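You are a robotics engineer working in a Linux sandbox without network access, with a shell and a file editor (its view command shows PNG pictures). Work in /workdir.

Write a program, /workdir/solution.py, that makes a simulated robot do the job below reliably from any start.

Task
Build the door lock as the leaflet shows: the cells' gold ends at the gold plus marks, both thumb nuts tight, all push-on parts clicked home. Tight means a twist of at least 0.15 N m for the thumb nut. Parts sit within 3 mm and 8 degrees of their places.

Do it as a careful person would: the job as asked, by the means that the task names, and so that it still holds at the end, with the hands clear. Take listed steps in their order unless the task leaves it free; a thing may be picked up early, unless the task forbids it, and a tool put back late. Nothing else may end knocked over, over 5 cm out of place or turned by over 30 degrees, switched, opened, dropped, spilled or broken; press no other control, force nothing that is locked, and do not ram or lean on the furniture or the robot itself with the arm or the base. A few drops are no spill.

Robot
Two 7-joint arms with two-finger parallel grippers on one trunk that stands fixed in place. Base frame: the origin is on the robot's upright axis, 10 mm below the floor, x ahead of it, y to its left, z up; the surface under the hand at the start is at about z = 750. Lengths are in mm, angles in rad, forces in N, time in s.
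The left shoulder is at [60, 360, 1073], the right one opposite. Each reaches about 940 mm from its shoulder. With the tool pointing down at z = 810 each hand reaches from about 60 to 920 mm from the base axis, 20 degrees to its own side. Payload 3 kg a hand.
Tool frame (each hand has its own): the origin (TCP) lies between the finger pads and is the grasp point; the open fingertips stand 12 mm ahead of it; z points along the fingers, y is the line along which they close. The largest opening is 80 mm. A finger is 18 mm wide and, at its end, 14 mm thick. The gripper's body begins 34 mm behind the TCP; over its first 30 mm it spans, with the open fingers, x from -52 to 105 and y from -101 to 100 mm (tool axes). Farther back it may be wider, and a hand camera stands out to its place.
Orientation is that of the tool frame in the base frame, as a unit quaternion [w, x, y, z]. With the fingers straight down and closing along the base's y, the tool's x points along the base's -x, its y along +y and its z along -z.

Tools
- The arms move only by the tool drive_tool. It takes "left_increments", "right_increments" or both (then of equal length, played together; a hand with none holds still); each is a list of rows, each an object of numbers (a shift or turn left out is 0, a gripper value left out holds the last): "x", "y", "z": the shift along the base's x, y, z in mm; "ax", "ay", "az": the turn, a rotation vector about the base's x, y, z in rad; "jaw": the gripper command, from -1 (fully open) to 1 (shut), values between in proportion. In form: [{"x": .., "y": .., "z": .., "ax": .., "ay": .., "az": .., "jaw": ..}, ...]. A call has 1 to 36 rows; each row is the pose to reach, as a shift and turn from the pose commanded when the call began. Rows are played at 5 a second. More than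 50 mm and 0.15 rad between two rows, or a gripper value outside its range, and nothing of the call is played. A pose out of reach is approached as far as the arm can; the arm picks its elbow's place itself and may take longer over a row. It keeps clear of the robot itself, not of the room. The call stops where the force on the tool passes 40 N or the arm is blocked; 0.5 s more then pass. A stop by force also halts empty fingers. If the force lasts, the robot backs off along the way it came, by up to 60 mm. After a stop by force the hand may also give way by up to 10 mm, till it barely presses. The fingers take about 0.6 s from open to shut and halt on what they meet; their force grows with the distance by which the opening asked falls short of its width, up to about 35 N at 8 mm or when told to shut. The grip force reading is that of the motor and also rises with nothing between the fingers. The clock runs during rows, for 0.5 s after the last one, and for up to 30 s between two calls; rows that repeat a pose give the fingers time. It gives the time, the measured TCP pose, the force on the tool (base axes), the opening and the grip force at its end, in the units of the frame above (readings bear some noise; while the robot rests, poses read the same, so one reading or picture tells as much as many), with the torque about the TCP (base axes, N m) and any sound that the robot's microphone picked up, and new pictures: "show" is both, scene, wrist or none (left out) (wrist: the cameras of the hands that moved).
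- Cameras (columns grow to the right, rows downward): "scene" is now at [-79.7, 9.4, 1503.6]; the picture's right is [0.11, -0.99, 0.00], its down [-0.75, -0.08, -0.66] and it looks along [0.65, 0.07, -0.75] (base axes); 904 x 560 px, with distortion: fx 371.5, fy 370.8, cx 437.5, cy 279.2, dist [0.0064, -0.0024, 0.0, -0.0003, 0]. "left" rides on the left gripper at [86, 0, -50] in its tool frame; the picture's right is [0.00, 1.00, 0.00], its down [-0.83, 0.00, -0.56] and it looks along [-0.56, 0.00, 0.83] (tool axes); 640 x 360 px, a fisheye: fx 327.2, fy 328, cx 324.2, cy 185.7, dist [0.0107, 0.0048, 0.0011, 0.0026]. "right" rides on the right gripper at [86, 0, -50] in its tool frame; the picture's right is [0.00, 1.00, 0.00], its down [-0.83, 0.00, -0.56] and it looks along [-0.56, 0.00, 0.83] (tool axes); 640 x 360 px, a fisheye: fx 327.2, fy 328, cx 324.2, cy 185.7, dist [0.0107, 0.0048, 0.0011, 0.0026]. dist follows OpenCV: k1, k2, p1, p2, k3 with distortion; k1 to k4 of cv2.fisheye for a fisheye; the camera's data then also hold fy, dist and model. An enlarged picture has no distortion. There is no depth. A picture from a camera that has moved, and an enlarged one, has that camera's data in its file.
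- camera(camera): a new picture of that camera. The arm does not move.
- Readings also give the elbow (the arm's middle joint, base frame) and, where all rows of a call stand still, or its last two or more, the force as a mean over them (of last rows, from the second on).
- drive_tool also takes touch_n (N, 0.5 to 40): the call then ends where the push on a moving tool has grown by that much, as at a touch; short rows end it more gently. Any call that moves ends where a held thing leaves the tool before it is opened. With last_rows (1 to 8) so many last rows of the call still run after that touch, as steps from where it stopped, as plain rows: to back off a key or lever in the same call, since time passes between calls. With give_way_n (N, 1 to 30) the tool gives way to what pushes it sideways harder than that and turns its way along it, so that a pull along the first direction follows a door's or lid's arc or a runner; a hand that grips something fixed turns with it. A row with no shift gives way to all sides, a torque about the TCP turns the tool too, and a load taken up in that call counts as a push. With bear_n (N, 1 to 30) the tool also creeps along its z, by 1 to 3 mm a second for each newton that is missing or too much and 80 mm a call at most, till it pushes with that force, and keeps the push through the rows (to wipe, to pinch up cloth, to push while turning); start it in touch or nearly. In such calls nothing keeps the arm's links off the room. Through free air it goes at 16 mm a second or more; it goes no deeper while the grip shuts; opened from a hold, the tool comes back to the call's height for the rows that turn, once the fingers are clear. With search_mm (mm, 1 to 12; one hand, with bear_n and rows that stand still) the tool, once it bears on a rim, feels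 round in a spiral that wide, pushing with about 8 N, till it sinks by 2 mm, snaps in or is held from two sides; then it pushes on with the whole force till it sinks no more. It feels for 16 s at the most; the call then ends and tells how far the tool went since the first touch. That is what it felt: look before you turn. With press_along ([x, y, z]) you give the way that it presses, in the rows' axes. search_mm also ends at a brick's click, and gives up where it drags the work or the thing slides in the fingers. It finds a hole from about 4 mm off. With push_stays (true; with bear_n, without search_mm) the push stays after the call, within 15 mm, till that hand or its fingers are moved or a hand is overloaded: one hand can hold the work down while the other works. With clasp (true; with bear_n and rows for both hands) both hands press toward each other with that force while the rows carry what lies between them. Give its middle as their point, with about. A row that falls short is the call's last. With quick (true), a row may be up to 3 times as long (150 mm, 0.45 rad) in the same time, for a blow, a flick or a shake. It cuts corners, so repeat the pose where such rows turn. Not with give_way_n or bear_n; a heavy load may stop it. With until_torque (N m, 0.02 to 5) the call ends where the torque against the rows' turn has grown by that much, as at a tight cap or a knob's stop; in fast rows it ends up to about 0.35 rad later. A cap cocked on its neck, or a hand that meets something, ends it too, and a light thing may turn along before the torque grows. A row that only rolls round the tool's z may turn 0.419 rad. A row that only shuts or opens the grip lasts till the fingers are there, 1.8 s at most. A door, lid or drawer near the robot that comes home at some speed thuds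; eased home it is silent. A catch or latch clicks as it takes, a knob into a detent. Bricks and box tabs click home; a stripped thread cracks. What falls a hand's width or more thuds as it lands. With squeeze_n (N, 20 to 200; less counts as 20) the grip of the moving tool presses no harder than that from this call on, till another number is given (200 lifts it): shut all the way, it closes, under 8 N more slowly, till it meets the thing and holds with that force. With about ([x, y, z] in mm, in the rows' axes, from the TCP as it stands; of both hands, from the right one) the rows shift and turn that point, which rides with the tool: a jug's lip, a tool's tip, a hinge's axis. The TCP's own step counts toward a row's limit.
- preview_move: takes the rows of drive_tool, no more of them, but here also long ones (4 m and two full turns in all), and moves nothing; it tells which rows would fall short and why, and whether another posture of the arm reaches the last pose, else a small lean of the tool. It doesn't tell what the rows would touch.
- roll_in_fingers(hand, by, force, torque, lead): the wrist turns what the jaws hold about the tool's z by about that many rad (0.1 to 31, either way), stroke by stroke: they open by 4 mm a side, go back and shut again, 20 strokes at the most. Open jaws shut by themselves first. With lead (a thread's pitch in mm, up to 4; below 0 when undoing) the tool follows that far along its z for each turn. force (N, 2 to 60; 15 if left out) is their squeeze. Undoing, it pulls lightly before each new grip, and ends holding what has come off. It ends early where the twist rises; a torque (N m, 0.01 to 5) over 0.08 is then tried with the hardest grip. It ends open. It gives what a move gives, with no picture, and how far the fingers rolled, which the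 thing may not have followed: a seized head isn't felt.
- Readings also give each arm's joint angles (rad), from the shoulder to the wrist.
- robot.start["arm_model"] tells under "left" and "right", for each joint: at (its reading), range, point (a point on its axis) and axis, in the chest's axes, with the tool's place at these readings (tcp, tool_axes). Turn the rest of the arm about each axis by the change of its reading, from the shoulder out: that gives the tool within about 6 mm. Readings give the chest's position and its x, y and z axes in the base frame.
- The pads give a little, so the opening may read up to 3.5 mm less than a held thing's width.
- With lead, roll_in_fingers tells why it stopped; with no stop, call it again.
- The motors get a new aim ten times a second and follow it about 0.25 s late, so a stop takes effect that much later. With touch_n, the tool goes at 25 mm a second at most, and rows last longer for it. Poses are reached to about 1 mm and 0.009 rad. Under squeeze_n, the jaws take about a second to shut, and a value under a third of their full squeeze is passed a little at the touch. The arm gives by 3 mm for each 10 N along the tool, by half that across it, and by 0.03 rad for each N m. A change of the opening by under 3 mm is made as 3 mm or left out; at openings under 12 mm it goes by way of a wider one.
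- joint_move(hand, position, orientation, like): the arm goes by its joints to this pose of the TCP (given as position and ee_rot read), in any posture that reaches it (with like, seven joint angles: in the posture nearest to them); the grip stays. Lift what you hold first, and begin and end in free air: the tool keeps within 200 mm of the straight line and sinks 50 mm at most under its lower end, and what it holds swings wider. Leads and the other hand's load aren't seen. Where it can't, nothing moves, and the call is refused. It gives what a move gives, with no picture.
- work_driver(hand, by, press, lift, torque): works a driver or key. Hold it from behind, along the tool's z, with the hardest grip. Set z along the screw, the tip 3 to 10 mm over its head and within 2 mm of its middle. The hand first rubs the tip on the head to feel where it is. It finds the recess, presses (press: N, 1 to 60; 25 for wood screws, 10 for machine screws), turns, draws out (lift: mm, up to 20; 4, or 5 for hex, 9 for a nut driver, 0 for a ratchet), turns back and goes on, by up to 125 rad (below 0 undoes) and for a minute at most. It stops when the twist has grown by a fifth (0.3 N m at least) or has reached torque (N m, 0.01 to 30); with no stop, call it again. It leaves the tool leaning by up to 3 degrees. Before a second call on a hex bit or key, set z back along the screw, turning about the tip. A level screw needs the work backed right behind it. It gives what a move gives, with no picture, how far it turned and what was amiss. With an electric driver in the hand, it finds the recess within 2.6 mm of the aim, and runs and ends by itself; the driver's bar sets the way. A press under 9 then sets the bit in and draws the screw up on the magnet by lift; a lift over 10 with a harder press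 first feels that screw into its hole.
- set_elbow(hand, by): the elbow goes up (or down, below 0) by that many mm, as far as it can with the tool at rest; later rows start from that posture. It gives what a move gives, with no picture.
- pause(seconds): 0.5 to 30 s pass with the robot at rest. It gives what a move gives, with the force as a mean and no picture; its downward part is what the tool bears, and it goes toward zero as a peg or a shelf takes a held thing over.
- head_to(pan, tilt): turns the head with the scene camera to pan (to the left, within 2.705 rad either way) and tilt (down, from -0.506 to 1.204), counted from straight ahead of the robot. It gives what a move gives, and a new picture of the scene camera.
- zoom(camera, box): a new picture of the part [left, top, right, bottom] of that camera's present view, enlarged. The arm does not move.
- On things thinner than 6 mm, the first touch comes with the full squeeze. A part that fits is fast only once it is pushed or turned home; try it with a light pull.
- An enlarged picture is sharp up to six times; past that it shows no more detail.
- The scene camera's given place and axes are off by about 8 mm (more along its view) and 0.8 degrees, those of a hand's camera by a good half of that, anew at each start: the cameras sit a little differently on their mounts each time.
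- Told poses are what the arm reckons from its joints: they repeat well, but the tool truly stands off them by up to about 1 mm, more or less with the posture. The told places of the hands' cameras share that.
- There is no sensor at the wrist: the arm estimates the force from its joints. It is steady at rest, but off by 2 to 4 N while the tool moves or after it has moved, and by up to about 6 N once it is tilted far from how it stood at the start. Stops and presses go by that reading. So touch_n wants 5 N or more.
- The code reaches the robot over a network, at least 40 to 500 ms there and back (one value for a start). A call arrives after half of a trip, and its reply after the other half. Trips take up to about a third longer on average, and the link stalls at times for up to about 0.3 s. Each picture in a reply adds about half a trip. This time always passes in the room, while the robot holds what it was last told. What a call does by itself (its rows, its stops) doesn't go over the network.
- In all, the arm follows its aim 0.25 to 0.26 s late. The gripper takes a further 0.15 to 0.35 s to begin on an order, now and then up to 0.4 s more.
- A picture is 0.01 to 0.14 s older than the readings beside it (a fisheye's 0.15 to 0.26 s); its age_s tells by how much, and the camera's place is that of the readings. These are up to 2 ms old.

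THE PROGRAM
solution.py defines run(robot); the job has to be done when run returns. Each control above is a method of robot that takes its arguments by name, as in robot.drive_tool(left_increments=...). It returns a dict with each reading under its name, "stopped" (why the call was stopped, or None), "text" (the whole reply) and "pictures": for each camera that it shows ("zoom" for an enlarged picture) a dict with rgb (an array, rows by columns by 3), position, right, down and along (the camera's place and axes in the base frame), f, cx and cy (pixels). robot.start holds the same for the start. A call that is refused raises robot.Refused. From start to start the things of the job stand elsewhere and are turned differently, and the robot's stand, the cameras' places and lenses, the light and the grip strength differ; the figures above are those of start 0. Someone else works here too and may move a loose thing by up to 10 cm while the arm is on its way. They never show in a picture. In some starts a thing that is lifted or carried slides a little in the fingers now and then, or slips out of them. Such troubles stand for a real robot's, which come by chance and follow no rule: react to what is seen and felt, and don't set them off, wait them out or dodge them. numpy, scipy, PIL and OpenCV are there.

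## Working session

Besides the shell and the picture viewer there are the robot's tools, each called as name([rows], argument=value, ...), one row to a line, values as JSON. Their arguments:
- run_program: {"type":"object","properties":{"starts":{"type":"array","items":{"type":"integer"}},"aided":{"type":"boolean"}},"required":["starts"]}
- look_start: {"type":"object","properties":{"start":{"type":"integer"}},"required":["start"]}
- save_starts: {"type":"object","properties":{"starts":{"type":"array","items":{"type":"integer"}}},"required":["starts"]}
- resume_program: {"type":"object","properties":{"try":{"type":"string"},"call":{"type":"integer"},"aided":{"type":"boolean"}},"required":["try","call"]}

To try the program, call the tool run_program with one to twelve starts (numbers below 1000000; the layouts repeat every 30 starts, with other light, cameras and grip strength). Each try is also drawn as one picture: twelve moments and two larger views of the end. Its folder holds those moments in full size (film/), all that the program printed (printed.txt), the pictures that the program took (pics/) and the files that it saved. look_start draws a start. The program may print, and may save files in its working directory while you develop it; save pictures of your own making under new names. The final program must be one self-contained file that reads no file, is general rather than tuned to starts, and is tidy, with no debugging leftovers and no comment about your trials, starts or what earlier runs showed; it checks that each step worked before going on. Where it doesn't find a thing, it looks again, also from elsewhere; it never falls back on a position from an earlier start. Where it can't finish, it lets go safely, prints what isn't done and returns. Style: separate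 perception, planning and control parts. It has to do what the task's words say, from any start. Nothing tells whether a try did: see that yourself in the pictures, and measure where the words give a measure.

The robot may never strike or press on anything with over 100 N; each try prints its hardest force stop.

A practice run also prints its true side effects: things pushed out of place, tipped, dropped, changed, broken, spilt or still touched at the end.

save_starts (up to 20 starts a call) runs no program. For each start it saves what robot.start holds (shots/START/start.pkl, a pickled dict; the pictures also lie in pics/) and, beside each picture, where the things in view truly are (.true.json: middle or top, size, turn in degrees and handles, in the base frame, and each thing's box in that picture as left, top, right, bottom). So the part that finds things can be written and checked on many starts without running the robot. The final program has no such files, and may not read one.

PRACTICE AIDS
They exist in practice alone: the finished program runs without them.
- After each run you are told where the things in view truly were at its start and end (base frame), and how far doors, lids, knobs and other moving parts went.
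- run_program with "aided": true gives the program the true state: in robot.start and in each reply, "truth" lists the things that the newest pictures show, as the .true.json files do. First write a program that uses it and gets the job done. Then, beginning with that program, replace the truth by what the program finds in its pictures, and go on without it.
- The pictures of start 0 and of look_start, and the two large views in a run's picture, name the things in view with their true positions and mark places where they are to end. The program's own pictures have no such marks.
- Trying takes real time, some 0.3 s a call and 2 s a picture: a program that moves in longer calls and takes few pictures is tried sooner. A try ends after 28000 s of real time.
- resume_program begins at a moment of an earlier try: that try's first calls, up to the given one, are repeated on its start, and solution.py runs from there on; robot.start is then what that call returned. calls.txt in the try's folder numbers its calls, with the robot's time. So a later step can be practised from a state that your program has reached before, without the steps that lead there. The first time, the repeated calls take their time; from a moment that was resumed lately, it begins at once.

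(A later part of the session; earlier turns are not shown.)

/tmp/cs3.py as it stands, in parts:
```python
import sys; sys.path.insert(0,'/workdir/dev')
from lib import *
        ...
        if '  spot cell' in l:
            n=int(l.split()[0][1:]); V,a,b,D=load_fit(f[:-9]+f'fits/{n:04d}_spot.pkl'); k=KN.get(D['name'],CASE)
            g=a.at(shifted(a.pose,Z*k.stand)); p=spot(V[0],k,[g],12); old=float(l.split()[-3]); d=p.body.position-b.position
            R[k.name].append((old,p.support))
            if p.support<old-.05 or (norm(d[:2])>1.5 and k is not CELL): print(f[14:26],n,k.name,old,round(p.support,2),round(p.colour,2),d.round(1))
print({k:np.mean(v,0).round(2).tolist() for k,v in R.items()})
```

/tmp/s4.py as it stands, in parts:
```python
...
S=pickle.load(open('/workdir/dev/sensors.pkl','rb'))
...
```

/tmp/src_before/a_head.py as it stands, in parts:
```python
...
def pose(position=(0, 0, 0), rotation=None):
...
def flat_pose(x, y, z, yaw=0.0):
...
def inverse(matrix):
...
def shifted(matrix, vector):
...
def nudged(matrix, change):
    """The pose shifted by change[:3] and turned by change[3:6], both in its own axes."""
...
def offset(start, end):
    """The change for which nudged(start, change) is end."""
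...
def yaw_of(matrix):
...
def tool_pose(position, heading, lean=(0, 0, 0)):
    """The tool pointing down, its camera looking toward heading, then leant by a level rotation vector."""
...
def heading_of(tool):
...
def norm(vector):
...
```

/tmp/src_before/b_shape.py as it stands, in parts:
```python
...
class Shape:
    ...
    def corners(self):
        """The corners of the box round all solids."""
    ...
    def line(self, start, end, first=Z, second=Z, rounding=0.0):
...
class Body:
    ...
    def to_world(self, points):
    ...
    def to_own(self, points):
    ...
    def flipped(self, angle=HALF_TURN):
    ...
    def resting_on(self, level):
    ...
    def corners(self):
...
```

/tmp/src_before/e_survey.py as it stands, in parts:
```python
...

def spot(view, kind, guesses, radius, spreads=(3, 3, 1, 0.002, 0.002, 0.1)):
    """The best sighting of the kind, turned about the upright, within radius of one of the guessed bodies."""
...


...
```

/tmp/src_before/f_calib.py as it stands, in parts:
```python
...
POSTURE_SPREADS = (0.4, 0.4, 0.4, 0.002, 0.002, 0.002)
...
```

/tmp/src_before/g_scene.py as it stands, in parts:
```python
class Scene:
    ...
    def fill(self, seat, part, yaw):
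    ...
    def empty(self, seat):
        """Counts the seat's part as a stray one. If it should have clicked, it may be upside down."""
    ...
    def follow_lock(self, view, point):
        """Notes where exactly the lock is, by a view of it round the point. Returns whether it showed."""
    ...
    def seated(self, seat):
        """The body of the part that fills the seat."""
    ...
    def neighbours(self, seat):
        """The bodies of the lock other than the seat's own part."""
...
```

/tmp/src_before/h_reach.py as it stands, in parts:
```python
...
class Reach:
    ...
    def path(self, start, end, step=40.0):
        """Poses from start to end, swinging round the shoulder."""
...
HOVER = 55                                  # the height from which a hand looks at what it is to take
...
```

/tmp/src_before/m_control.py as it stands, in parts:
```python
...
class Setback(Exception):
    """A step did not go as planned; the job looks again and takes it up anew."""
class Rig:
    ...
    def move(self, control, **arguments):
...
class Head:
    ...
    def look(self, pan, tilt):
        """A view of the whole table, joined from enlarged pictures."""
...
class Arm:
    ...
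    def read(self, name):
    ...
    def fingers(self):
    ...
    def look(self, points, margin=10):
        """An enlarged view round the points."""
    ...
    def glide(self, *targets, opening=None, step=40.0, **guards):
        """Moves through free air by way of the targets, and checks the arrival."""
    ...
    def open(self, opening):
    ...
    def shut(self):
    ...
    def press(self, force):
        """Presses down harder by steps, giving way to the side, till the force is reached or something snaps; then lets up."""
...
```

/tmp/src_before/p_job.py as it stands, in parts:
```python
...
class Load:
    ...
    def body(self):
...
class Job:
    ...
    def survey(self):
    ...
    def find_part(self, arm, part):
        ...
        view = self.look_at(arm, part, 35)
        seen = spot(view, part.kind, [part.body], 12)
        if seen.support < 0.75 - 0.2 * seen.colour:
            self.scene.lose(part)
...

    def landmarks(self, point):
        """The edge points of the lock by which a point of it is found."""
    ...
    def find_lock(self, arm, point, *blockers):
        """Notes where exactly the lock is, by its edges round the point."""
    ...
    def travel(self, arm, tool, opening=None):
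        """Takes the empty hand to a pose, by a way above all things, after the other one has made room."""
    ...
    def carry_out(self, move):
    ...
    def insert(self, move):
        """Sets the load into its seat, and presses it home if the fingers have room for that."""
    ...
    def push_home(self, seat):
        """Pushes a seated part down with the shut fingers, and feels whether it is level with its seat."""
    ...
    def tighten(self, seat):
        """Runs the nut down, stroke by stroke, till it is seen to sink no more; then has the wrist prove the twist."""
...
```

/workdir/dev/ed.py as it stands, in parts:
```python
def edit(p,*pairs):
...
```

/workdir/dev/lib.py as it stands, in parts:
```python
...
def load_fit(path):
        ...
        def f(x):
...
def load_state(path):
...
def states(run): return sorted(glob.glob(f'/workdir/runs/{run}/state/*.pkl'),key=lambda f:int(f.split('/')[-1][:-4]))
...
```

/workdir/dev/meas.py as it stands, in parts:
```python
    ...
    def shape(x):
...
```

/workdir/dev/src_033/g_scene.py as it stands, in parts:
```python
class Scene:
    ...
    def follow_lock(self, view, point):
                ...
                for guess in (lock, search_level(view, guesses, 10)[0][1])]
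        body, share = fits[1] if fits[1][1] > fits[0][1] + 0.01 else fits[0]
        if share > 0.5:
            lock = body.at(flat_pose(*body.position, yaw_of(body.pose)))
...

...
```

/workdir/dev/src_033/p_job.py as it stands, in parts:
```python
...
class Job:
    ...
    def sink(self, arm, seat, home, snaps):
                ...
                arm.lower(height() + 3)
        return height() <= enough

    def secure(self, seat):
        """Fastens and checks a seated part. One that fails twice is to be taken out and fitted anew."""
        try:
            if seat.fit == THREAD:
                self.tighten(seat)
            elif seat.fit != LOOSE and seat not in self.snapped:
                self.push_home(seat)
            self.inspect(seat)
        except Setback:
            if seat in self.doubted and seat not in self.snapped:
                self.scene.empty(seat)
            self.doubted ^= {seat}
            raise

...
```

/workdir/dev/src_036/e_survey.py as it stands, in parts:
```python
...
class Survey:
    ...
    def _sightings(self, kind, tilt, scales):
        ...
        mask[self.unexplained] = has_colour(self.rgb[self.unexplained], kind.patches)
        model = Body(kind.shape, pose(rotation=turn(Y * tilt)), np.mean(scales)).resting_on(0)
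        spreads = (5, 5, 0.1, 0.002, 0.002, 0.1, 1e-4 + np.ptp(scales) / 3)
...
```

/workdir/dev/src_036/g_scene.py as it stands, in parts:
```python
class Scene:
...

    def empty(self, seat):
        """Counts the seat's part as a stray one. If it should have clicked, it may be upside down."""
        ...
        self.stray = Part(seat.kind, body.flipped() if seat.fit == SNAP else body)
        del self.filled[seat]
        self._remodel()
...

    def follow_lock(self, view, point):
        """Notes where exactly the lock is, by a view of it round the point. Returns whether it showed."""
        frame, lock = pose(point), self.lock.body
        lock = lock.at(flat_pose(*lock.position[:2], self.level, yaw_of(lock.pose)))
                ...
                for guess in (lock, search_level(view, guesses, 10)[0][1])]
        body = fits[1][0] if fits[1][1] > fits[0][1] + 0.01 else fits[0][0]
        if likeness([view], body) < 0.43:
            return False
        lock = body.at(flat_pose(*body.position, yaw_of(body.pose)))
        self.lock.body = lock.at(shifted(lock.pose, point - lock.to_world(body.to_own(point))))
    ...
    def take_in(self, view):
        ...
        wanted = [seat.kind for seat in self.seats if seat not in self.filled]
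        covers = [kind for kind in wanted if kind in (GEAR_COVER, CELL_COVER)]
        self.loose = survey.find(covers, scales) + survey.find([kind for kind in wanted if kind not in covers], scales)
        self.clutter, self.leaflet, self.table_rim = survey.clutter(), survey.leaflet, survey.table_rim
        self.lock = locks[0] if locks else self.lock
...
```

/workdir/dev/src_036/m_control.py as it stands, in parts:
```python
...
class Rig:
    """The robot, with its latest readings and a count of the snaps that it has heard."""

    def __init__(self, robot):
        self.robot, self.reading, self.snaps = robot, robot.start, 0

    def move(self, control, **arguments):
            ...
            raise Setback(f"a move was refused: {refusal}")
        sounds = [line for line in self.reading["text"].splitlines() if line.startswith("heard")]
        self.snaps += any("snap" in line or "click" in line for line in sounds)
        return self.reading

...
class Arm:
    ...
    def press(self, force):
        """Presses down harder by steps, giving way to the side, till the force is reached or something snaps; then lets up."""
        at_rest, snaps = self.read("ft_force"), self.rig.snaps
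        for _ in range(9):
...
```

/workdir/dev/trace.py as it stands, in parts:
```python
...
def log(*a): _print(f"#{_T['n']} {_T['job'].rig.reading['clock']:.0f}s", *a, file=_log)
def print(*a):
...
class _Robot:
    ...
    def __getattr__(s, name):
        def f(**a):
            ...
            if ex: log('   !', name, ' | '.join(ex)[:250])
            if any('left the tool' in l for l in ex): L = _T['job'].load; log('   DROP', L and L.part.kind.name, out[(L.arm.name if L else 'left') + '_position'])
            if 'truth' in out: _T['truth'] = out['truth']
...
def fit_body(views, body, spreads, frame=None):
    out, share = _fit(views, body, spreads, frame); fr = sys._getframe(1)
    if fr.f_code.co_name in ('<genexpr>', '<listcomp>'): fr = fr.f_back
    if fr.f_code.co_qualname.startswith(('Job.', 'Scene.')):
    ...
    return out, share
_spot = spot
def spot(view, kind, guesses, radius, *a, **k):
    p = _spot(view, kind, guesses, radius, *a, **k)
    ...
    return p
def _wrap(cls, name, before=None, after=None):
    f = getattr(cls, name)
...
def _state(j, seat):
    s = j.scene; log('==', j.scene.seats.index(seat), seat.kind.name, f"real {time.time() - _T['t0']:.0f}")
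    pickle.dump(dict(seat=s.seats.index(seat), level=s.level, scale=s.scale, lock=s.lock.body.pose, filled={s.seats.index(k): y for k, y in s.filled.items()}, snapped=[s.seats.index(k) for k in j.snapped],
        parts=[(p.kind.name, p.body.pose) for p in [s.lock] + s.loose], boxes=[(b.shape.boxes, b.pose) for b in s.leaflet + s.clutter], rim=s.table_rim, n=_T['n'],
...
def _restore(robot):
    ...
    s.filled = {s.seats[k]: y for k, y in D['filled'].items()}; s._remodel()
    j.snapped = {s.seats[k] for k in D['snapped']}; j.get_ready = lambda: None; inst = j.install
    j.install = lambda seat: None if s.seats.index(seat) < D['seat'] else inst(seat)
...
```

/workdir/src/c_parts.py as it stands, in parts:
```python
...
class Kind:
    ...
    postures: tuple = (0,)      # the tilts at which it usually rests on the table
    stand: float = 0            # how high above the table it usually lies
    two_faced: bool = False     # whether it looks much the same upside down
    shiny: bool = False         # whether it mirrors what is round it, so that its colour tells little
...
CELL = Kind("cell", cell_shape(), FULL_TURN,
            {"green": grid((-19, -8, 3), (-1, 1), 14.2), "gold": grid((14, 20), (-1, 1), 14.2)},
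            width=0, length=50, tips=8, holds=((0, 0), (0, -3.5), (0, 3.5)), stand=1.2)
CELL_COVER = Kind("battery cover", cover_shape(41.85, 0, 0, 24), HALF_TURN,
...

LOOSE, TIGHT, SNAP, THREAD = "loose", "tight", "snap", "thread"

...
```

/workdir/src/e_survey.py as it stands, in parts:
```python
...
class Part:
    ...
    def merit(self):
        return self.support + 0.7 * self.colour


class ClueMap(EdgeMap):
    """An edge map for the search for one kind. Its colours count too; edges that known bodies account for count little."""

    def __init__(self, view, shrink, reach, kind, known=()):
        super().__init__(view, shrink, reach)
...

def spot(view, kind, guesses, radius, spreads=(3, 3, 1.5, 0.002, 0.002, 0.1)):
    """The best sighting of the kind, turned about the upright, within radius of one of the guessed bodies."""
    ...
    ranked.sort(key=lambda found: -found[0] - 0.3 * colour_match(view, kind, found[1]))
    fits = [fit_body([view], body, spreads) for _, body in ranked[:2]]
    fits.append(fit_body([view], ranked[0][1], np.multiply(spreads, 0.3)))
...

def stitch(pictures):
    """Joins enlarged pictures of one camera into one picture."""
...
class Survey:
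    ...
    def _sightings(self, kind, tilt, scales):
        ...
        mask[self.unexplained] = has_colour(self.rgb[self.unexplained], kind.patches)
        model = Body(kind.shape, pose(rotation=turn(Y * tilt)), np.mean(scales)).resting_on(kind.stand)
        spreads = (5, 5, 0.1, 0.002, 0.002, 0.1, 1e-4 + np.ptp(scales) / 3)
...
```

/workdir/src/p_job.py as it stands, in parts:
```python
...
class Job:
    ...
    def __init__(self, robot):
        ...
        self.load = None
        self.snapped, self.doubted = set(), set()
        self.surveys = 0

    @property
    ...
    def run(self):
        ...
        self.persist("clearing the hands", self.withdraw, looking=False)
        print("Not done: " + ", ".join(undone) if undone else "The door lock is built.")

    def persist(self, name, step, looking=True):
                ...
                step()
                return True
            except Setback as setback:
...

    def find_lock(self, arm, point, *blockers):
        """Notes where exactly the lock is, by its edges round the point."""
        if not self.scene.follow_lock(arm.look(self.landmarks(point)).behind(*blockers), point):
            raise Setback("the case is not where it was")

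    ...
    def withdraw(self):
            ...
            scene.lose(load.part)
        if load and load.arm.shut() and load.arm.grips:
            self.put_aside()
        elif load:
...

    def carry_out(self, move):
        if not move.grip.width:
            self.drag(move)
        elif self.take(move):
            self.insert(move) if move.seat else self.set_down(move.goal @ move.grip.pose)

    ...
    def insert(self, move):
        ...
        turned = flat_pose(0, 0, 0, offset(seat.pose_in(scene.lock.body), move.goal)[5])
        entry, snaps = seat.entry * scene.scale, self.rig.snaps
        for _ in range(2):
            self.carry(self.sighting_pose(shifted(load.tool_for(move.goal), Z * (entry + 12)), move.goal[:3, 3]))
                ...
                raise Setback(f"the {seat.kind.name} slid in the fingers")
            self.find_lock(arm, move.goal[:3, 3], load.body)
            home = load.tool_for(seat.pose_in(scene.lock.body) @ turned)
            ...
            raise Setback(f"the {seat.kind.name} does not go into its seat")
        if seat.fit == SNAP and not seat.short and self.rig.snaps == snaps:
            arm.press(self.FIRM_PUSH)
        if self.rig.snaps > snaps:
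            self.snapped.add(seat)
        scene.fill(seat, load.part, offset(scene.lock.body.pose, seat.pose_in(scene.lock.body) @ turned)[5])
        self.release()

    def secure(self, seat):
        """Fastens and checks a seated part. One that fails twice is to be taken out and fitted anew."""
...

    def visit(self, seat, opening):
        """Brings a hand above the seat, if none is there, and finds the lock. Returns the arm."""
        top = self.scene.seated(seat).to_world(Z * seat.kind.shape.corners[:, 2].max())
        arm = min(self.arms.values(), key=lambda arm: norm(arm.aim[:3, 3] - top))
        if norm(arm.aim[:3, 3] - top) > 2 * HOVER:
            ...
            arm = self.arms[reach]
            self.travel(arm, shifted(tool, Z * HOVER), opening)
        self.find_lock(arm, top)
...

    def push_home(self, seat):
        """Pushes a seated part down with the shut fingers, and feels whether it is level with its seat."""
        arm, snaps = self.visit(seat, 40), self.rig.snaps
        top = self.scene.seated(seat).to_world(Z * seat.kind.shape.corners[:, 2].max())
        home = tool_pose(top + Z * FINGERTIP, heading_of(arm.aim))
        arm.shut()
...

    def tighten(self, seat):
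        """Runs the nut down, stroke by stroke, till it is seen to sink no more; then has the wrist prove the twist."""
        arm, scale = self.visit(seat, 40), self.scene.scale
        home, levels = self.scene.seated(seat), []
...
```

View /tmp/a.png

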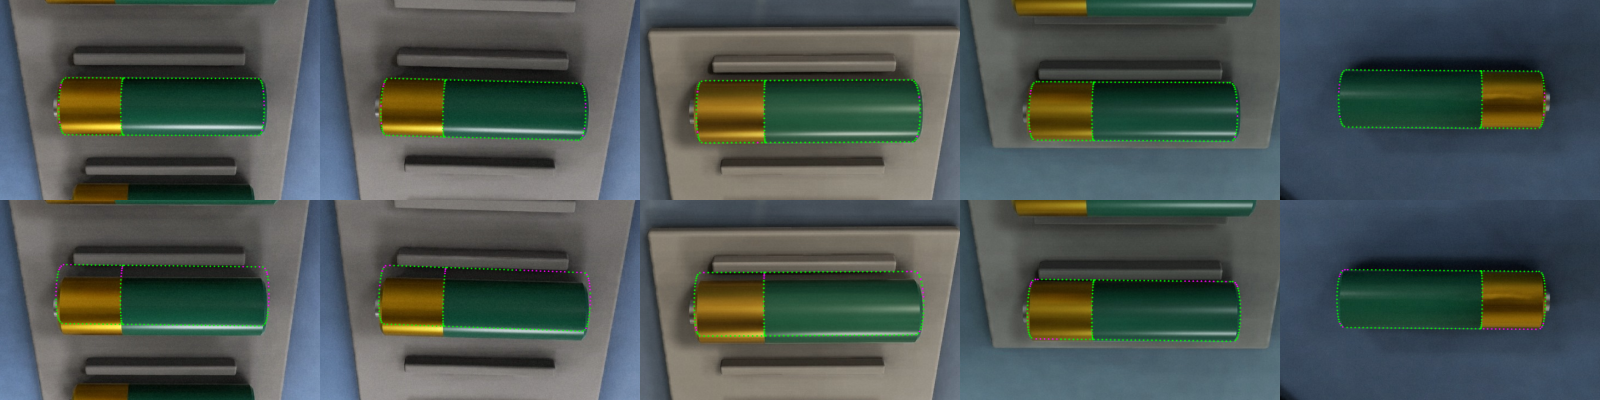

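```bash
cd /workdir && cp /tmp/src_before/{d_view,e_survey,f_search}.py src/ && cat > /tmp/e1.py <<'E'
import sys; sys.path.insert(0,'/workdir/dev')
from ed import edit
edit('src/e_survey.py', 'def spot(', '''def best_sighting(view, kind, guesses, spreads):
    fits = [fit_body([view], guess, spreads) for guess in guesses]
    return max((Part(kind, body, share, colour_match(view, kind, body)) for body, share in fits), key=lambda part: part.merit)


def spot(''', 'radius, spreads=(3, 3, 1, 0.002, 0.002, 0.1)):', 'radius, spreads):',
 ('    fits = [fit_body([view], body, spreads) for _, body in ranked', 'def stitch'),
'''    return best_sighting(view, kind, [body for _, body in ranked[:2]], spreads)


def spot_again(view, part):
    """A new sighting of the part from close by. Glare and shadows may draw a fit aside, so others are tried next to it."""
    seen = spot(view, part.kind, [part.body], 12, (3, 3, 1, 0.002, 0.002, 0.1))
    level = shifted(seen.body.pose, Z * (part.body.position - seen.body.position))
    guesses = [part.body] + [seen.body.at(level @ pose(Y * shift)) for shift in (-4, -2, 0, 2, 4)]
    return max(seen, best_sighting(view, part.kind, guesses, (0.6, 0.6, 0.7, 0.002, 0.002, 0.02)), key=lambda part: part.merit)


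''')
edit('src/p_job.py', 'spot(view, part.kind, [part.body], 12)', 'spot_again(view, part)')
E
python /tmp/e1.py; sed -i 's/p=spot(V\[0\],k,\[g\],12)/p=spot_again(V[0],Part(k,g))/; s/if p.support<old-.05 or/if p.support<old-.04 or p.support<.8 or/' /tmp/cs3.py;  time (OMP_NUM_THREADS=1 python /tmp/cs3.py 0 & OMP_NUM_THREADS=1 python /tmp/cs3.py 1; wait)
```

```text
033_start124 593 cell 0.99 0.88 1.0 [ 0.6 -3.3  1.6]
033_start124 624 cell 0.98 0.93 1.0 [ 0.6 -2.9  1.1]
033_start124 656 cell 0.98 0.93 1.0 [ 0.6 -3.   1.2]
033_start124 697 cell 0.98 0.89 1.0 [ 0.6 -3.3  1.6]
033_start128 1042 cell 0.98 0.9 1.0 [ 1.1 -3.5  2. ]
036_start134 627 cell 0.95 0.86 1.0 [ 0.2 -3.7  0.9]
036_start136 636 cell 0.9 0.83 1.0 [0.6 0.4 0.8]
036_start138 599 cell 0.97 0.83 1.0 [ 0.9 -4.7  2.1]
036_start157 649 cell 0.6 0.66 1.0 [-2.1 -9.   2.4]
036_start157 748 cell 0.72 0.73 1.0 [-1.2 -0.1  1.1]
{'cell': [0.93, 0.93]}
033_start121 697 cell 0.99 0.93 1.0 [ 0.4 -3.1  0.3]
033_start123 666 cell 0.96 0.89 1.0 [ 2.1 -3.6  1.1]
036_start151 626 cell 0.88 0.83 1.0 [ 0.7 -3.3  0.4]
036_start151 659 cell 0.92 0.86 1.0 [ 0.7 -3.1  0.2]
036_start158 614 cell 0.96 0.89 1.0 [ 1.1 -3.7  2. ]
{'cell': [0.93, 0.95]}
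real	0m17.075s
user	0m32.546s
sys	0m0.220s
```

```bash
cd /workdir && ls runs/036_start138/pics | head -4; ls runs/036_start138/pics | wc -l; du -sh runs; df -h . | tail -1; cat >> dev/lib.py <<'E'
@lru_cache(None)
def _index(run): return {(round(J['cx'],1),round(J['cy'],1),round(J['position'][2])):f[:-5]+'.png' for f in glob.glob(run+'/pics/*_zoom.json') for J in [json.load(open(f))]}
def load_fit_png(path):
    V,a,b,D=load_fit(path); I=_index(path.split('/fits/')[0]); K=np.array(list(I))
    def png(v): return list(I.values())[np.abs(K-(*v.centre,v.told[2,3])).sum(1).argmin()]
    return [View(dict(v.picture,rgb=cv2.imread(png(v))[...,::-1].copy()),v.camera,v.blockers) for v in V],a,b,D
E
sed -i 's/load_fit(/load_fit_png(/' /tmp/cs3.py;  time (OMP_NUM_THREADS=1 python /tmp/cs3.py 0 & OMP_NUM_THREADS=1 python /tmp/cs3.py 1; wait)
```

```text
000_left.json
000_left.png
000_right.json
000_right.png
474
9.2G	runs
/dev/vda        252G   11G   71G  14% /
033_start124 593 cell 0.99 0.9 1.0 [ 0.6 -3.4  1.7]
033_start124 624 cell 0.98 0.93 1.0 [ 0.6 -2.8  0.9]
033_start124 656 cell 0.98 0.94 1.0 [ 0.6 -2.9  1. ]
033_start124 697 cell 0.98 0.89 1.0 [ 0.6 -3.3  1.6]
033_start128 1042 cell 0.98 0.9 1.0 [ 1.  -2.9  1.1]
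036_start134 627 cell 0.95 0.9 1.0 [ 0.2 -3.7  0.9]
036_start136 636 cell 0.9 0.83 1.0 [0.6 0.4 0.7]
036_start157 649 cell 0.6 0.8 1.0 [-2.1 -8.9  2.4]
036_start157 748 cell 0.72 0.71 1.0 [-1.3 -0.2  1.3]
{'cell': [0.93, 0.94]}
033_start121 697 cell 0.99 0.92 1.0 [ 0.4 -3.2  0.3]
036_start158 614 cell 0.96 0.91 1.0 [ 1.1 -3.8  2.1]
036_start161 594 cell 0.91 0.85 1.0 [ 1.6 -4.6  1.9]
{'cell': [0.93, 0.96]}
real	0m19.990s
user	0m33.584s
sys	0m0.407s
```

```bash
cd /workdir && cat > /tmp/cs4.py <<'E'
import sys; sys.path.insert(0,'/workdir/dev')
from lib import *
R=[]
def local(view,body):
    frame=pose(body.position); inf=inverse(frame)@body.pose; moved=lambda c: body.at(nudged(frame,c)@inf); c=np.zeros(6)
    for reach in (1,.6,.4,.3,.3):
        m=match_edges(view,moved(c),reach); c=robust_step(lambda c:m.misses(moved(c)),m.weights,reach,c,(1,1,1,.002,.002,.02))
    return Part(CELL,moved(c),support([m],moved(c)),colour_match(view,CELL,moved(c)))
for f in sorted(glob.glob('/workdir/runs/03[356]_start*/trace.txt'))[int(sys.argv[1])::2]:
    for l in open(f):
        if '  spot cell' in l:
            n=int(l.split()[0][1:]); V,a,b,D=load_fit_png(f[:-9]+f'fits/{n:04d}_spot.pkl'); v=V[0]
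            p=spot(v,CELL,[a],12,(3, 3, 1, 0.002, 0.002, 0.1)); q=best_sighting(v,CELL,[a],(1.5,1.5,1,.002,.002,.05)); r=spot_again(v,Part(CELL,a))
            s=max([local(v,p.body.at(p.body.pose@pose(Y*y))) for y in (-3,3)],key=lambda p:p.merit)
            R.append([x.support for x in (p,q,r,s)])
            if p.support<max(R[-1])-.03 or p.support<.8: print(f[14:26],n,np.round(R[-1],2),np.round([x.colour for x in (p,q,r,s)],2),[norm(x.body.position-p.body.position).round(1).item() for x in (q,r,s)])
print(np.mean(R,0))
E
(OMP_NUM_THREADS=1 python /tmp/cs4.py 0 & OMP_NUM_THREADS=1 python /tmp/cs4.py 1; wait)
```

```text
Traceback (most recent call last):
  File "/tmp/cs4.py", line 16, in <module>
    if p.support<max(R[-1])-.03 or p.support<.8: print(f[14:26],n,np.round(R[-1],2),np.round([x.colour for x in (p,q,r,s)],2),[norm(x.body.position-p.body.position).round(1).item() for x in (q,r,s)])
                                                                                                                               ^^^^^^^^^^^^^^^^^^^^^^^^^^^^^^^^^^^^^^^^^^^
AttributeError: 'float' object has no attribute 'round'
Traceback (most recent call last):
  File "/tmp/cs4.py", line 16, in <module>
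    if p.support<max(R[-1])-.03 or p.support<.8: print(f[14:26],n,np.round(R[-1],2),np.round([x.colour for x in (p,q,r,s)],2),[norm(x.body.position-p.body.position).round(1).item() for x in (q,r,s)])
                                                                                                                               ^^^^^^^^^^^^^^^^^^^^^^^^^^^^^^^^^^^^^^^^^^^
AttributeError: 'float' object has no attribute 'round'
```

```bash
cd /workdir && sed -i 's/norm(x.body.position-p.body.position).round(1).item()/round(norm(x.body.position-p.body.position),1)/' /tmp/cs4.py; (OMP_NUM_THREADS=1 python /tmp/cs4.py 0 & OMP_NUM_THREADS=1 python /tmp/cs4.py 1; wait)
```

```text
033_start120 642 [0.91 0.91 0.92 0.98] [1.   1.   1.   0.83] [0.1, 0.8, 3.2]
033_start124 656 [0.83 0.83 0.93 0.98] [1.   1.   1.   0.75] [0.1, 0.6, 2.4]
033_start126 688 [0.9  0.9  0.98 0.86] [0.92 0.92 0.92 1.  ] [0.1, 0.8, 3.6]
033_start126 753 [0.86 0.87 0.96 0.87] [1. 1. 1. 1.] [0.0, 1.1, 3.6]
033_start128 1010 [0.91 0.89 0.94 0.77] [1. 1. 1. 1.] [0.3, 0.7, 2.1]
033_start128 1115 [0.86 0.86 0.9  0.93] [1.   1.   1.   0.83] [0.1, 0.8, 2.7]
036_start134 560 [0.93 0.91 0.98 0.88] [0.92 0.92 0.92 1.  ] [0.5, 0.9, 3.3]
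036_start136 573 [0.93 0.91 0.96 0.54] [1. 1. 1. 1.] [0.1, 0.4, 2.5]
036_start138 634 [0.94 0.94 0.99 0.71] [1. 1. 1. 1.] [0.6, 1.3, 3.3]
036_start157 649 [0.55 0.89 0.8  0.57] [0.  1.  1.  0.5] [7.6, 8.3, 3.2]
036_start157 748 [0.72 0.7  0.73 0.49] [1. 1. 1. 1.] [0.1, 0.1, 3.0]
036_start157 788 [0.66 0.96 0.91 0.69] [1. 1. 1. 1.] [1.5, 1.4, 2.6]
036_start157 825 [0.76 0.67 0.87 0.84] [1.   1.   1.   0.75] [0.9, 1.0, 2.8]
036_start157 860 [0.71 0.64 0.82 0.83] [1.   1.   1.   0.75] [0.5, 1.0, 2.7]
036_start160 611 [0.94 0.98 0.96 0.83] [1. 1. 1. 1.] [0.5, 0.9, 2.0]
036_start160 657 [0.83 0.95 0.96 0.7 ] [1. 1. 1. 1.] [0.9, 1.1, 2.6]
036_start160 691 [0.9  0.93 0.94 0.69] [1. 1. 1. 1.] [0.9, 1.2, 3.2]
[0.918 0.899 0.946 0.734]
033_start121 765 [0.81 0.81 0.86 0.84] [1.   1.   1.   0.83] [3.4, 3.9, 2.1]
033_start123 666 [0.96 0.89 0.99 0.81] [0.83 1.   0.83 1.  ] [3.8, 0.8, 3.5]
033_start127 650 [0.91 0.93 0.94 0.43] [1. 1. 1. 1.] [0.2, 0.3, 2.8]
033_start127 691 [0.81 0.82 0.89 0.96] [1.   1.   1.   0.75] [0.1, 0.9, 2.9]
033_start127 728 [0.78 0.77 0.78 0.69] [1. 1. 1. 1.] [0.3, 0.0, 2.5]
033_start129 589 [0.88 0.94 0.97 0.69] [1. 1. 1. 1.] [1.6, 1.4, 2.9]
033_start131 620 [0.74 0.85 0.99 0.6 ] [1. 1. 1. 1.] [1.2, 3.6, 2.9]
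035_start13/ 722 [0.94 0.78 1.   0.84] [1. 1. 1. 1.] [1.4, 0.7, 3.7]
036_start135 671 [0.95 0.95 0.99 0.79] [1. 1. 1. 1.] [0.1, 1.3, 3.3]
036_start135 704 [0.81 0.81 0.91 0.76] [1. 1. 1. 1.] [0.3, 1.9, 3.1]
036_start137 606 [0.87 0.9  0.91 0.62] [1. 1. 1. 1.] [2.5, 0.3, 3.3]
036_start137 639 [0.9  0.93 0.94 0.58] [1. 1. 1. 1.] [1.0, 0.9, 3.4]
036_start151 693 [0.89 0.89 0.92 0.99] [1.   1.   1.   0.83] [0.1, 0.8, 2.4]
036_start151 720 [0.96 0.96 1.   0.91] [0.83 0.83 0.83 1.  ] [0.0, 0.9, 2.5]
036_start151 757 [0.94 0.95 0.98 0.64] [1. 1. 1. 1.] [0.4, 0.9, 3.1]
036_start161 558 [0.86 0.9  0.86 0.62] [1. 1. 1. 1.] [0.2, 0.0, 2.8]
036_start161 594 [0.91 0.94 0.96 0.68] [0.83 0.83 0.83 1.  ] [0.0, 0.1, 3.4]
036_start161 627 [0.95 0.98 0.99 0.83] [0.92 1.   1.   1.  ] [0.2, 0.6, 3.5]
[0.928 0.868 0.943 0.712]
```

```bash
cd /workdir && cp /tmp/src_before/e_survey.py src/ && cat > /tmp/e1.py <<'E'
import sys; sys.path.insert(0,'/workdir/dev')
from ed import edit
edit('src/e_survey.py', '''        return self.support + 0.7 * self.colour
''', '''        return self.support + 0.7 * self.colour

    @property
    def close_merit(self):
        """The merit in a close view, where edges tell more and glare spoils colours."""
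        return self.support + 0.2 * self.colour
''', 'def spot(', '''def sighting(view, kind, guess, spreads):
    body, share = fit_body([view], guess, spreads)
    return Part(kind, body, share, colour_match(view, kind, body))


def spot(''', 'radius, spreads=(3, 3, 1, 0.002, 0.002, 0.1)):', 'radius, spreads):',
 ('    fits = [fit_body([view], body, spreads) for _, body in ranked', 'def stitch'),
'''    return max((sighting(view, kind, body, spreads) for _, body in ranked[:2]), key=lambda part: part.merit)


def spot_again(view, part):
    """A new sighting of the part from close by. Glare and shadows may draw a fit aside, so others are tried next to it."""
    seen = spot(view, part.kind, [part.body], 12, (3, 3, 1, 0.002, 0.002, 0.1))
    level = shifted(seen.body.pose, Z * (part.body.position - seen.body.position))
    guesses = [part.body] + [seen.body.at(level @ pose(Y * shift)) for shift in (-3, 0, 3)]
    others = [sighting(view, part.kind, guess, (0.6, 0.6, 0.7, 0.002, 0.002, 0.02)) for guess in guesses]
    return max(seen, *others, key=lambda part: part.close_merit)


''')
edit('src/p_job.py', 'seen.support < 0.75 - 0.2 * seen.colour', 'seen.close_merit < 0.75')
E
python /tmp/e1.py; (OMP_NUM_THREADS=1 python /tmp/cs3.py 0 & OMP_NUM_THREADS=1 python /tmp/cs3.py 1; wait)
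```

```text
033_start124 656 cell 0.98 0.94 1.0 [ 0.6 -2.9  1. ]
036_start136 636 cell 0.9 0.83 1.0 [0.6 0.4 0.7]
036_start152 776 cell 0.98 0.94 1.0 [0.7 0.  0.3]
036_start157 649 cell 0.6 0.8 1.0 [-2.1 -8.9  2.4]
036_start157 748 cell 0.72 0.74 1.0 [-2.1 -1.4  3.1]
{'cell': [0.93, 0.95]}
{'cell': [0.93, 0.96]}
```

```bash
cd /workdir && grep -A2 " feel " runs/03[56]*/trace.txt | grep -E "sunk" | sed -E 's/runs.//; s/.trace.txt//; s/ +/ /g' | cut -c1-90
```

```text
035_start12-#45 115s sunk circuit board True [-0.9 -0.9 0.6]
035_start12-#67 164s sunk deadbolt True [0. 0.3 0.2]
035_start12-#143 347s sunk white gear True [-0.1 -0.3 -0.2]
035_start12-#243 550s sunk sensor True [ 0.2 -0.1 2.1]
035_start12-#272 614s sunk motor True [-4.4 0.5 2.1]
035_start12-#301 664s sunk gear cover True [0.3 0.3 0.1]
035_start12-#320 698s sunk thumb nut True [0.2 1.3 3.7]
035_start12-#421 872s sunk thumb nut True [-0. 0.7 3.5]
035_start12-#516 1046s sunk button True [ 0.4 -0.9 2.1]
035_start12-#597 1188s sunk buzzer True [ 0.2 -0.1 0.1]
035_start13-#45 100s sunk circuit board True [-0.4 0.6 0.4]
035_start13-#66 141s sunk deadbolt True [-0.3 -0. -0. ]
035_start13-#137 309s sunk yellow gear True [-3.8 0.6 0.1]
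035_start13-#188 391s sunk black gear True [ 0. 0.5 -0.1]
035_start13-#242 500s sunk sensor True [-0.5 -0.5 1.9]
035_start13-#272 542s sunk motor True [0.1 2. 3.2]
035_start13-#303 604s sunk gear cover True [-3.9 2.6 -0.9]
035_start13-#326 644s sunk thumb nut True [-0.9 0.4 3.7]
035_start13-#426 799s sunk thumb nut True [-0.7 0.1 4. ]
035_start13-#525 954s sunk button True [ 0.1 -1.4 1.4]
035_start13-#576 1043s sunk relay True [ 0. -0.9 1.4]
036_start135-#270 527s sunk thumb nut True [-0.5 -0.2 3.9]
036_start136-#241 454s sunk thumb nut True [-0.4 0.4 2.8]
036_start138-#184 404s sunk sensor True [-3.5 1.6 1.7]
036_start138-#274 573s sunk thumb nut True [-0.9 -0.8 4.1]
036_start151-#338 676s sunk thumb nut True [-1. -1.4 3.4]
036_start157-#157 340s sunk deadbolt True [-1.4 1.3 0.9]
036_start157-#334 677s sunk thumb nut True [-0.2 -0.1 4.8]
036_start157-#663 1165s sunk cell True [2.1 4.8 8.5]
036_start158-#209 508s sunk sensor True [-0.1 0.7 1.5]
036_start160-#196 420s sunk sensor True [-0.4 -0.1 2.3]
036_start160-#594 1031s sunk buzzer True [-0.3 2. 1. ]
036_start161-#177 364s sunk sensor True [-1.2 0.9 1.6]
```

```bash
cd /workdir && cat > /tmp/l5.py <<'E'
import sys; sys.path.insert(0,'/workdir/dev')
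from lib import *
for s in (134, 135, 136, 137, 138, 151, 152, 156, 157, 158, 160, 161)[int(sys.argv[1])::2]:
    fs=sorted(glob.glob(f'/workdir/runs/036_start{s}/fits/*follow*')); S,_=load_state(states(f'036_start{s}')[-1])
    for f in fs[-3:-1]:
        V,a,b,D=load_fit_png(f); P=D['frame'][:3,3]; out=[]
        for d in ((0,0),(2.7,0),(-2.7,0),(0,2.7),(0,-2.7)):
            S.lock.body=b.at(b.pose@pose((*d,0))); ok=S.follow_lock(V[0],P); e=b.to_own(P)-S.lock.body.to_own(P); out.append(f"{e[0]:+.1f},{e[1]:+.1f} {support([match_edges(V[0],S.lock.body,.3)],S.lock.body):.2f}{'' if ok else '!'}")
        print(s,f[-20:-16],len(V[0].edges_of(b)[0]),' | '.join(out))
E
(OMP_NUM_THREADS=1 python /tmp/l5.py 0 & OMP_NUM_THREADS=1 python /tmp/l5.py 1; wait)
```

```text
135 0734 2000 +0.0,+0.0 0.56 | +0.0,+0.0 0.56 | -0.0,-0.0 0.56 | +0.0,+0.0 0.56 | +0.0,-0.0 0.56
135 0765 1190 -0.0,-0.0 0.64 | -0.0,-0.0 0.65 | -0.1,-0.1 0.62 | -0.0,-0.0 0.63 | -0.1,-0.1 0.61
137 0734 2000 -0.0,-0.1 0.53 | -0.0,-0.1 0.53 | -0.0,-0.1 0.52 | -0.0,-0.1 0.52 | -0.0,-0.1 0.53
137 0760 891 -0.0,-0.0 0.58 | +0.0,+0.0 0.57 | -0.0,-0.0 0.57 | +0.0,+0.0 0.58 | -0.0,-0.0 0.57
151 0785 2000 +0.0,+0.0 0.62 | +0.0,+0.0 0.61 | -0.0,-0.0 0.62 | +0.0,+0.0 0.62 | +0.0,-0.0 0.61
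151 0800 926 -0.0,-0.0 0.62 | +0.0,-0.0 0.62 | -0.0,-0.0 0.62 | -0.0,+0.0 0.62 | -0.0,-0.0 0.62
156 0659 2000 -0.1,-0.2 0.57 | -0.0,-0.1 0.57 | -0.2,-0.3 0.57 | +0.0,-0.0 0.56 | -0.2,-0.3 0.57
156 0688 752 +1.5,-0.5 0.51 | +1.5,-0.5 0.51 | -0.4,+0.7 0.42 | -0.3,+0.7 0.44 | +1.5,-0.5 0.51
158 0737 2000 +0.1,+0.1 0.63 | +0.2,+0.2 0.63 | +0.0,+0.1 0.63 | +0.1,+0.1 0.63 | +0.1,+0.1 0.63
158 0749 893 +0.0,-0.0 0.56 | +0.0,-0.0 0.56 | -0.1,-0.1 0.56 | +0.0,+0.0 0.56 | -0.0,-0.2 0.55
161 0691 2000 +0.0,+0.0 0.59 | +0.0,+0.0 0.59 | +0.0,+0.0 0.59 | +0.0,+0.0 0.59 | +0.0,+0.0 0.60
161 0708 650 +0.0,+0.0 0.60 | +0.2,+0.0 0.58 | -0.0,+0.0 0.62 | -0.0,+0.0 0.62 | +0.1,+0.0 0.59
134 0690 2000 +0.0,+0.0 0.58 | +0.0,+0.1 0.58 | +0.0,+0.0 0.58 | +0.0,+0.1 0.59 | +0.0,+0.0 0.58
134 0703 947 -0.0,-0.0 0.57 | +0.0,-0.0 0.57 | -0.0,-0.0 0.57 | -0.0,+0.0 0.57 | -0.0,-0.0 0.57
136 0664 2000 -0.0,+0.0 0.66 | +0.0,+0.0 0.65 | -0.0,+0.0 0.66 | -0.0,+0.0 0.66 | -0.0,-0.0 0.66
136 0678 1030 -0.0,+0.0 0.59 | +0.0,+0.0 0.59 | -0.0,+0.0 0.59 | -0.0,+0.0 0.59 | +0.0,+0.0 0.59
138 0700 2000 -0.0,-0.1 0.61 | +0.0,-0.1 0.61 | -0.2,-0.1 0.63 | -0.0,-0.0 0.62 | -0.2,-0.2 0.63
138 0729 898 +0.2,-0.2 0.68 | +0.3,-0.2 0.68 | +0.2,-0.2 0.68 | +0.3,-0.2 0.67 | +0.2,-0.2 0.67
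152 0839 2000 -0.0,+0.0 0.61 | -0.0,+0.0 0.61 | -0.0,+0.0 0.61 | -0.0,+0.0 0.62 | -0.0,+0.0 0.60
152 0868 1167 -0.0,+0.0 0.54 | +0.0,+0.0 0.54 | -0.0,-0.0 0.53 | +0.0,+0.0 0.54 | -0.0,-0.0 0.54
157 0889 2000 +0.1,-0.0 0.56 | +0.3,-0.1 0.54 | -0.0,-0.0 0.55 | +0.0,-0.0 0.55 | +0.1,-0.1 0.55
157 0904 1210 +0.0,+0.1 0.64 | +0.1,+0.1 0.64 | +0.0,+0.1 0.64 | +0.1,+0.1 0.64 | +0.0,+0.0 0.64
160 0771 2000 -0.1,-0.2 0.49 | -0.0,-0.1 0.48 | -0.1,-0.2 0.49 | -0.0,-0.1 0.48 | -0.1,-0.2 0.50
160 0798 1238 -0.1,-0.0 0.61 | -0.1,-0.0 0.61 | -0.1,-0.0 0.60 | -0.0,-0.0 0.60 | -0.1,-0.0 0.61
```

```bash
cd /workdir && cat > /tmp/e2.py <<'E'
import sys; sys.path.insert(0,'/workdir/dev')
from ed import edit
edit('src/c_parts.py', '    stand: float = 0            # how high above the table it usually lies\n', '', ', stand=1.2', '',
 'LOOSE, TIGHT, SNAP, THREAD = "', 'COVERS = GEAR_COVER, CELL_COVER\nLOOSE, TIGHT, SNAP, THREAD = "')
edit('src/e_survey.py', 'resting_on(kind.stand)', 'resting_on(0)')
edit('src/g_scene.py',
 ('    def empty(self, seat):', '        del self.filled'), '''    def empty(self, seat, upside_down):
        """Counts the seat's part as a stray one."""
        body = self.seated(seat)
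        self.stray = Part(seat.kind, body.flipped() if upside_down else body)
''',
 ('    def follow_lock(', '        frame, lock = pose'), '''    def follow_lock(self, view, point, margin=None):
        """Notes where exactly the lock is, by a view of it round the point. Returns whether it showed.

        With a margin, the lock's known pose is kept unless the new one has that much more support.
        """
''',
 '        body = fits[1][0] if fits[1][1] > fits[0][1] + 0.01 else fits[0][0]\n', '        body, share = fits[1] if fits[1][1] > fits[0][1] + 0.01 else fits[0]\n',
 ('        lock = body.at(flat_pose(*body.position', '        return True'), '''        if margin is None or share > fit_body([view], self.lock.body, POSTURE_SPREADS, frame)[1] + margin:
            lock = body.at(flat_pose(*body.position, yaw_of(body.pose)))
            self.lock.body = lock.at(shifted(lock.pose, point - lock.to_world(body.to_own(point))))
''',
 ('        covers = [kind for kind in wanted', '        self.clutter, self.leaflet, self.table_rim = s'), '''        self.loose = survey.find([kind for kind in wanted if kind in COVERS], scales)
        self.loose += survey.find([kind for kind in wanted if kind not in COVERS], scales)
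''')
edit('src/m_control.py',
 'a count of the snaps that it has heard."""', 'a count of the parts heard to click home, less those that popped out."""',
 'self.reading, self.snaps = ', 'self.reading, self.clicks = ',
 ('        sounds = [line', '        return self.reading'), '''        sounds = " ".join(line for line in self.reading["text"].splitlines() if line.startswith("heard"))
        self.clicks += sounds.count("snap") + sounds.count("click") - sounds.count("pop")
''',
 'at_rest, snaps = self.read("ft_force"), self.rig.snaps', 'at_rest, clicks = self.read("ft_force"), self.rig.clicks',
 'self.rig.snaps > snaps', 'self.rig.clicks > clicks', 'something snaps;', 'something clicks;')
edit('src/p_job.py',
 '        self.snapped, self.doubted = set(), set()\n', '        self.doubted = set()\n',
 ('    def find_lock(', '            raise Setback("the case is not where'), '''    def find_lock(self, arm, point, margin=None):
        """Notes where exactly the lock is, by its edges round the point."""
        view = arm.look(self.landmarks(point))
        if not self.scene.follow_lock(view.behind(self.load.body) if self.load else view, point, margin):
''',
 '''    def carry_out(self, move):
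''', '''    def carry_out(self, move):
        if move.hides_lock:
            self.travel(self.arms[move.reach], shifted(move.goal @ move.grip.pose, Z * HOVER), 80)
            self.find_lock(self.arms[move.reach], move.goal[:3, 3])
''',
 '''        entry, snaps = seat.entry * scene.scale, self.rig.snaps
        for _ in range(2):''', '''        entry = seat.entry * scene.scale
        for attempt in range(2):''',
 'self.find_lock(arm, move.goal[:3, 3], load.body)', 'self.find_lock(arm, move.goal[:3, 3], 0.12 if move.hides_lock and not attempt else None)',
 ('        if seat.fit == SNAP and not seat.short', '        scene.fill('), '''        if self.awaits_click(seat) and not seat.short:
            arm.press(self.FIRM_PUSH)
''',
 ('    def secure(', '    def visit('), '''    def awaits_click(self, seat):
        return seat.fit == SNAP and self.rig.clicks < 1

    def secure(self, seat):
        """Fastens and checks a seated part. One that fails twice is to be looked for and, if need be, fitted anew."""
        try:
            if seat.fit == THREAD:
                self.tighten(seat)
            elif seat.fit == TIGHT or self.awaits_click(seat):
                height = self.push_home(seat)
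                if self.awaits_click(seat) or seat.fit == TIGHT and height > 1.8:
                    raise Setback(f"the {seat.kind.name} did not go home")
            self.inspect(seat)
        except Setback:
            if seat in self.doubted:
                self.scene.empty(seat, upside_down=self.awaits_click(seat))
            self.doubted ^= {seat}
            raise
        for other in reversed(self.scene.filled):
            if self.rig.clicks < 0 and other.fit == SNAP and self.scene.lies_open(other):
                self.push_home(other)
        if self.rig.clicks < 0:
            self.faults.append(f"a part that popped out when the {seat.kind.name} was fitted")
        self.rig.clicks = 0

''',
 '''        top = self.scene.seated(seat).to_world(Z * seat.kind.shape.corners[:, 2].max())
        arm = min(''', '''        top = self.scene.top_of(seat)
        arm = min(''',
 'def visit(self, seat, opening):', 'def visit(self, seat):', 'shifted(tool, Z * HOVER), opening)', 'shifted(tool, Z * HOVER), 40)',
 ('    def push_home(', '        arm.shut()\n        arm.glide(shifted(home'), '''    def push_home(self, seat):
        """Pushes a seated part down with the shut fingers. Returns how far above its place it is then felt to be."""
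        arm = self.visit(seat)
        home = tool_pose(self.scene.top_of(seat) + Z * FINGERTIP, heading_of(arm.aim))
''',
 ('        if self.rig.snaps > snaps:', '    def tighten('), '''        return height

    def inspect(self, seat):
        """Makes sure that the part shows in its seat. One that has clicked needs no proof by its colour."""
        arm = self.visit(seat)
        expected = self.scene.seated(seat)
        view = arm.look(expected.corners, 15).behind(*self.scene.neighbours(seat))
        for play in (0.3, 0.9):
            seen = sighting(view, seat.kind, expected, (play, play, play / 2, 0.01, 0.01, 0.02))
            recognised = seen.support > 0.55 and (seat.fit == SNAP or seen.colour > 0.4)
            if recognised and norm(seen.body.position - expected.position) < 2.5:
                return
        raise Setback(f"the {seat.kind.name} does not show in its seat")

''',
 'self.visit(seat, 40), self.scene.scale', 'self.visit(seat), self.scene.scale',
 '        self.surveys = 0\n', '        self.faults = []\n        self.surveys = 0\n',
 '        print("Not done: " + ", ".join(undone) if undone else', '        undone = self.faults + undone\n        print("Not done: " + ", ".join(undone) if undone else')
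edit('dev/trace.py', ", snapped=[s.seats.index(k) for k in j.snapped]", "", "j.snapped = {s.seats[k] for k in D['snapped']}; ", "",
 "if fr.f_code.co_name in ('<genexpr>', '<listcomp>'): fr", "if fr.f_code.co_name in ('<genexpr>', '<listcomp>', 'sighting'): fr",
 ('_spot = spot\n', 'def _wrap('), '''_spot = spot_again
def spot_again(view, part):
    p = _spot(view, part)
    d = offset(part.body.pose, p.body.pose); log('     spot', part.kind.name, d[:3].round(1), round(d[5] * 1e3), 'sup', round(p.support, 2), 'col', round(p.colour, 2)); _keep('spot', [view], part.body, p.body, None, None)
    return p
''',
 "            if any('left the tool'", """            if out.get('stopped') and a.get('touch_n') == 10: h = 'left' if 'left_increments' in a else 'right'; log('   touched', [m.aim[:3, 3] + [a[h + '_increments'][-1][k] for k in 'xyz'] - out[h + '_position'] for m in _T['job'].arms.values() if m.name == h][0].round(1), _T['job'].rig.reading[h + '_ft_force'], out[h + '_ft_force'], out['stopped'])
            if any('left the tool'""")
E
python /tmp/e2.py && sed -i 's/Z\*k.stand/Z*0/' /tmp/cs3.py && (OMP_NUM_THREADS=1 python /tmp/cs3.py 0 & OMP_NUM_THREADS=1 python /tmp/cs3.py 1; wait); sed -n '175,290p' src/b_shape.py
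```

```text
036_start157 649 cell 0.6 0.8 1.0 [-2.1 -8.5  1.8]
036_start157 748 cell 0.72 0.73 1.0 [-0.5  0.4  0.1]
{'cell': [0.93, 0.95]}
{'cell': [0.93, 0.94]}
            low, high = (z0 - grown - points[:, 2]) / ray[:, 2], (z1 + grown - points[:, 2]) / ray[:, 2]
            enter = np.maximum(middle - half, np.minimum(low, high))
            leave = np.minimum(middle + half, np.maximum(low, high))
            hidden |= (leave > np.maximum(enter, near)) & (enter < 1)
        return hidden

    def distance(self, points):
        """How far the nearest of the points is from the solids, up to FAR; below 0 inside."""
        near = np.all((points > self.corners.min(axis=0) - FAR) & (points < self.corners.max(axis=0) + FAR), axis=1)
        if not near.any():
            return FAR
        points = apply(inverse(self.frame), points[near])
        gaps = [np.maximum(low - points, points - high) for low, high, _ in self.boxes]
        for x, y, radius, z0, z1, _ in self.rods:
            along = np.maximum(z0 - points[:, 2], points[:, 2] - z1)
            gaps.append(np.c_[np.hypot(points[:, 0] - x, points[:, 1] - y) - radius, along])
        return min(FAR, *(np.min(np.linalg.norm(np.maximum(gap, 0), axis=1) + np.minimum(gap.max(axis=1), 0))
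                          for gap in gaps))


class Group(Shape):
    """Several shapes as one."""

    def __init__(self, members):
        super().__init__()
        corners = np.vstack([member.corners for member in members])
        self.members, self.rows = members, [member.edges for member in members]
        self.boxes = [(corners.min(axis=0), corners.max(axis=0), 0.0)]

    @cached_property
    def skin(self):
        return np.vstack([member.skin for member in self.members])

    def hides(self, points, eye, margin):
        return np.any([member.hides(points, eye, margin) for member in self.members], axis=0)

    def distance(self, points):
        return min(member.distance(points) for member in self.members)


@dataclass(eq=False)
class Body:
    """A shape at a pose, at the size that it has here."""
    shape: Shape
    pose: np.ndarray
    scale: float = 1.0

    def to_world(self, points):
        return apply(self.pose, np.asarray(points, float) * self.scale)

    def to_own(self, points):
        return apply(inverse(self.pose), points) / self.scale

    def at(self, new_pose):
        return Body(self.shape, new_pose, self.scale)

    def turned(self, rotation):
        """The body after that rotation about its middle."""
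        return self.at(pose(self.middle, rotation) @ shifted(self.pose, -self.middle))

    def flipped(self, angle=HALF_TURN):
        return self.turned(turn(self.pose[:3, 0] * angle))

    def levelled(self):
        """The body tipped to stand upright or lie flat, if it is nearly so."""
        lean = wrap(tilt_of(self.pose), np.pi / 2)
        return self.turned(turn(unit(np.cross(self.pose[:3, 2], Z)) * lean)) if abs(lean) < 0.4 else self

    def resting_on(self, level):
        return self.at(shifted(self.pose, Z * (level - self.bottom)))

    @property
    def is_upright(self):
        return tilt_of(self.pose) < 0.1

    @property
    def skin(self):
        return self.to_world(self.shape.skin)

    @property
    def bottom(self):
        return self.skin[:, 2].min()

    @property
    def position(self):
        return self.pose[:3, 3]

    @property
    def corners(self):
        return self.to_world(self.shape.corners)

    @property
    def middle(self):
        return self.corners.mean(axis=0)

    @property
    def radius(self):
        return norm(self.corners[0] - self.middle)

    def lattice(self):
        """Points that fill the box round the body."""
        low, high = self.shape.corners.min(axis=0), self.shape.corners.max(axis=0)
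        return self.to_world(list(product(*(stations(a, b, 18) for a, b in zip(low, high)))))

    def hides(self, points, eye, margin=1.0):
        return self.shape.hides(self.to_own(points), self.to_own(eye), margin)

    def distance(self, points):
        return self.shape.distance(self.to_own(points)) * self.scale
```

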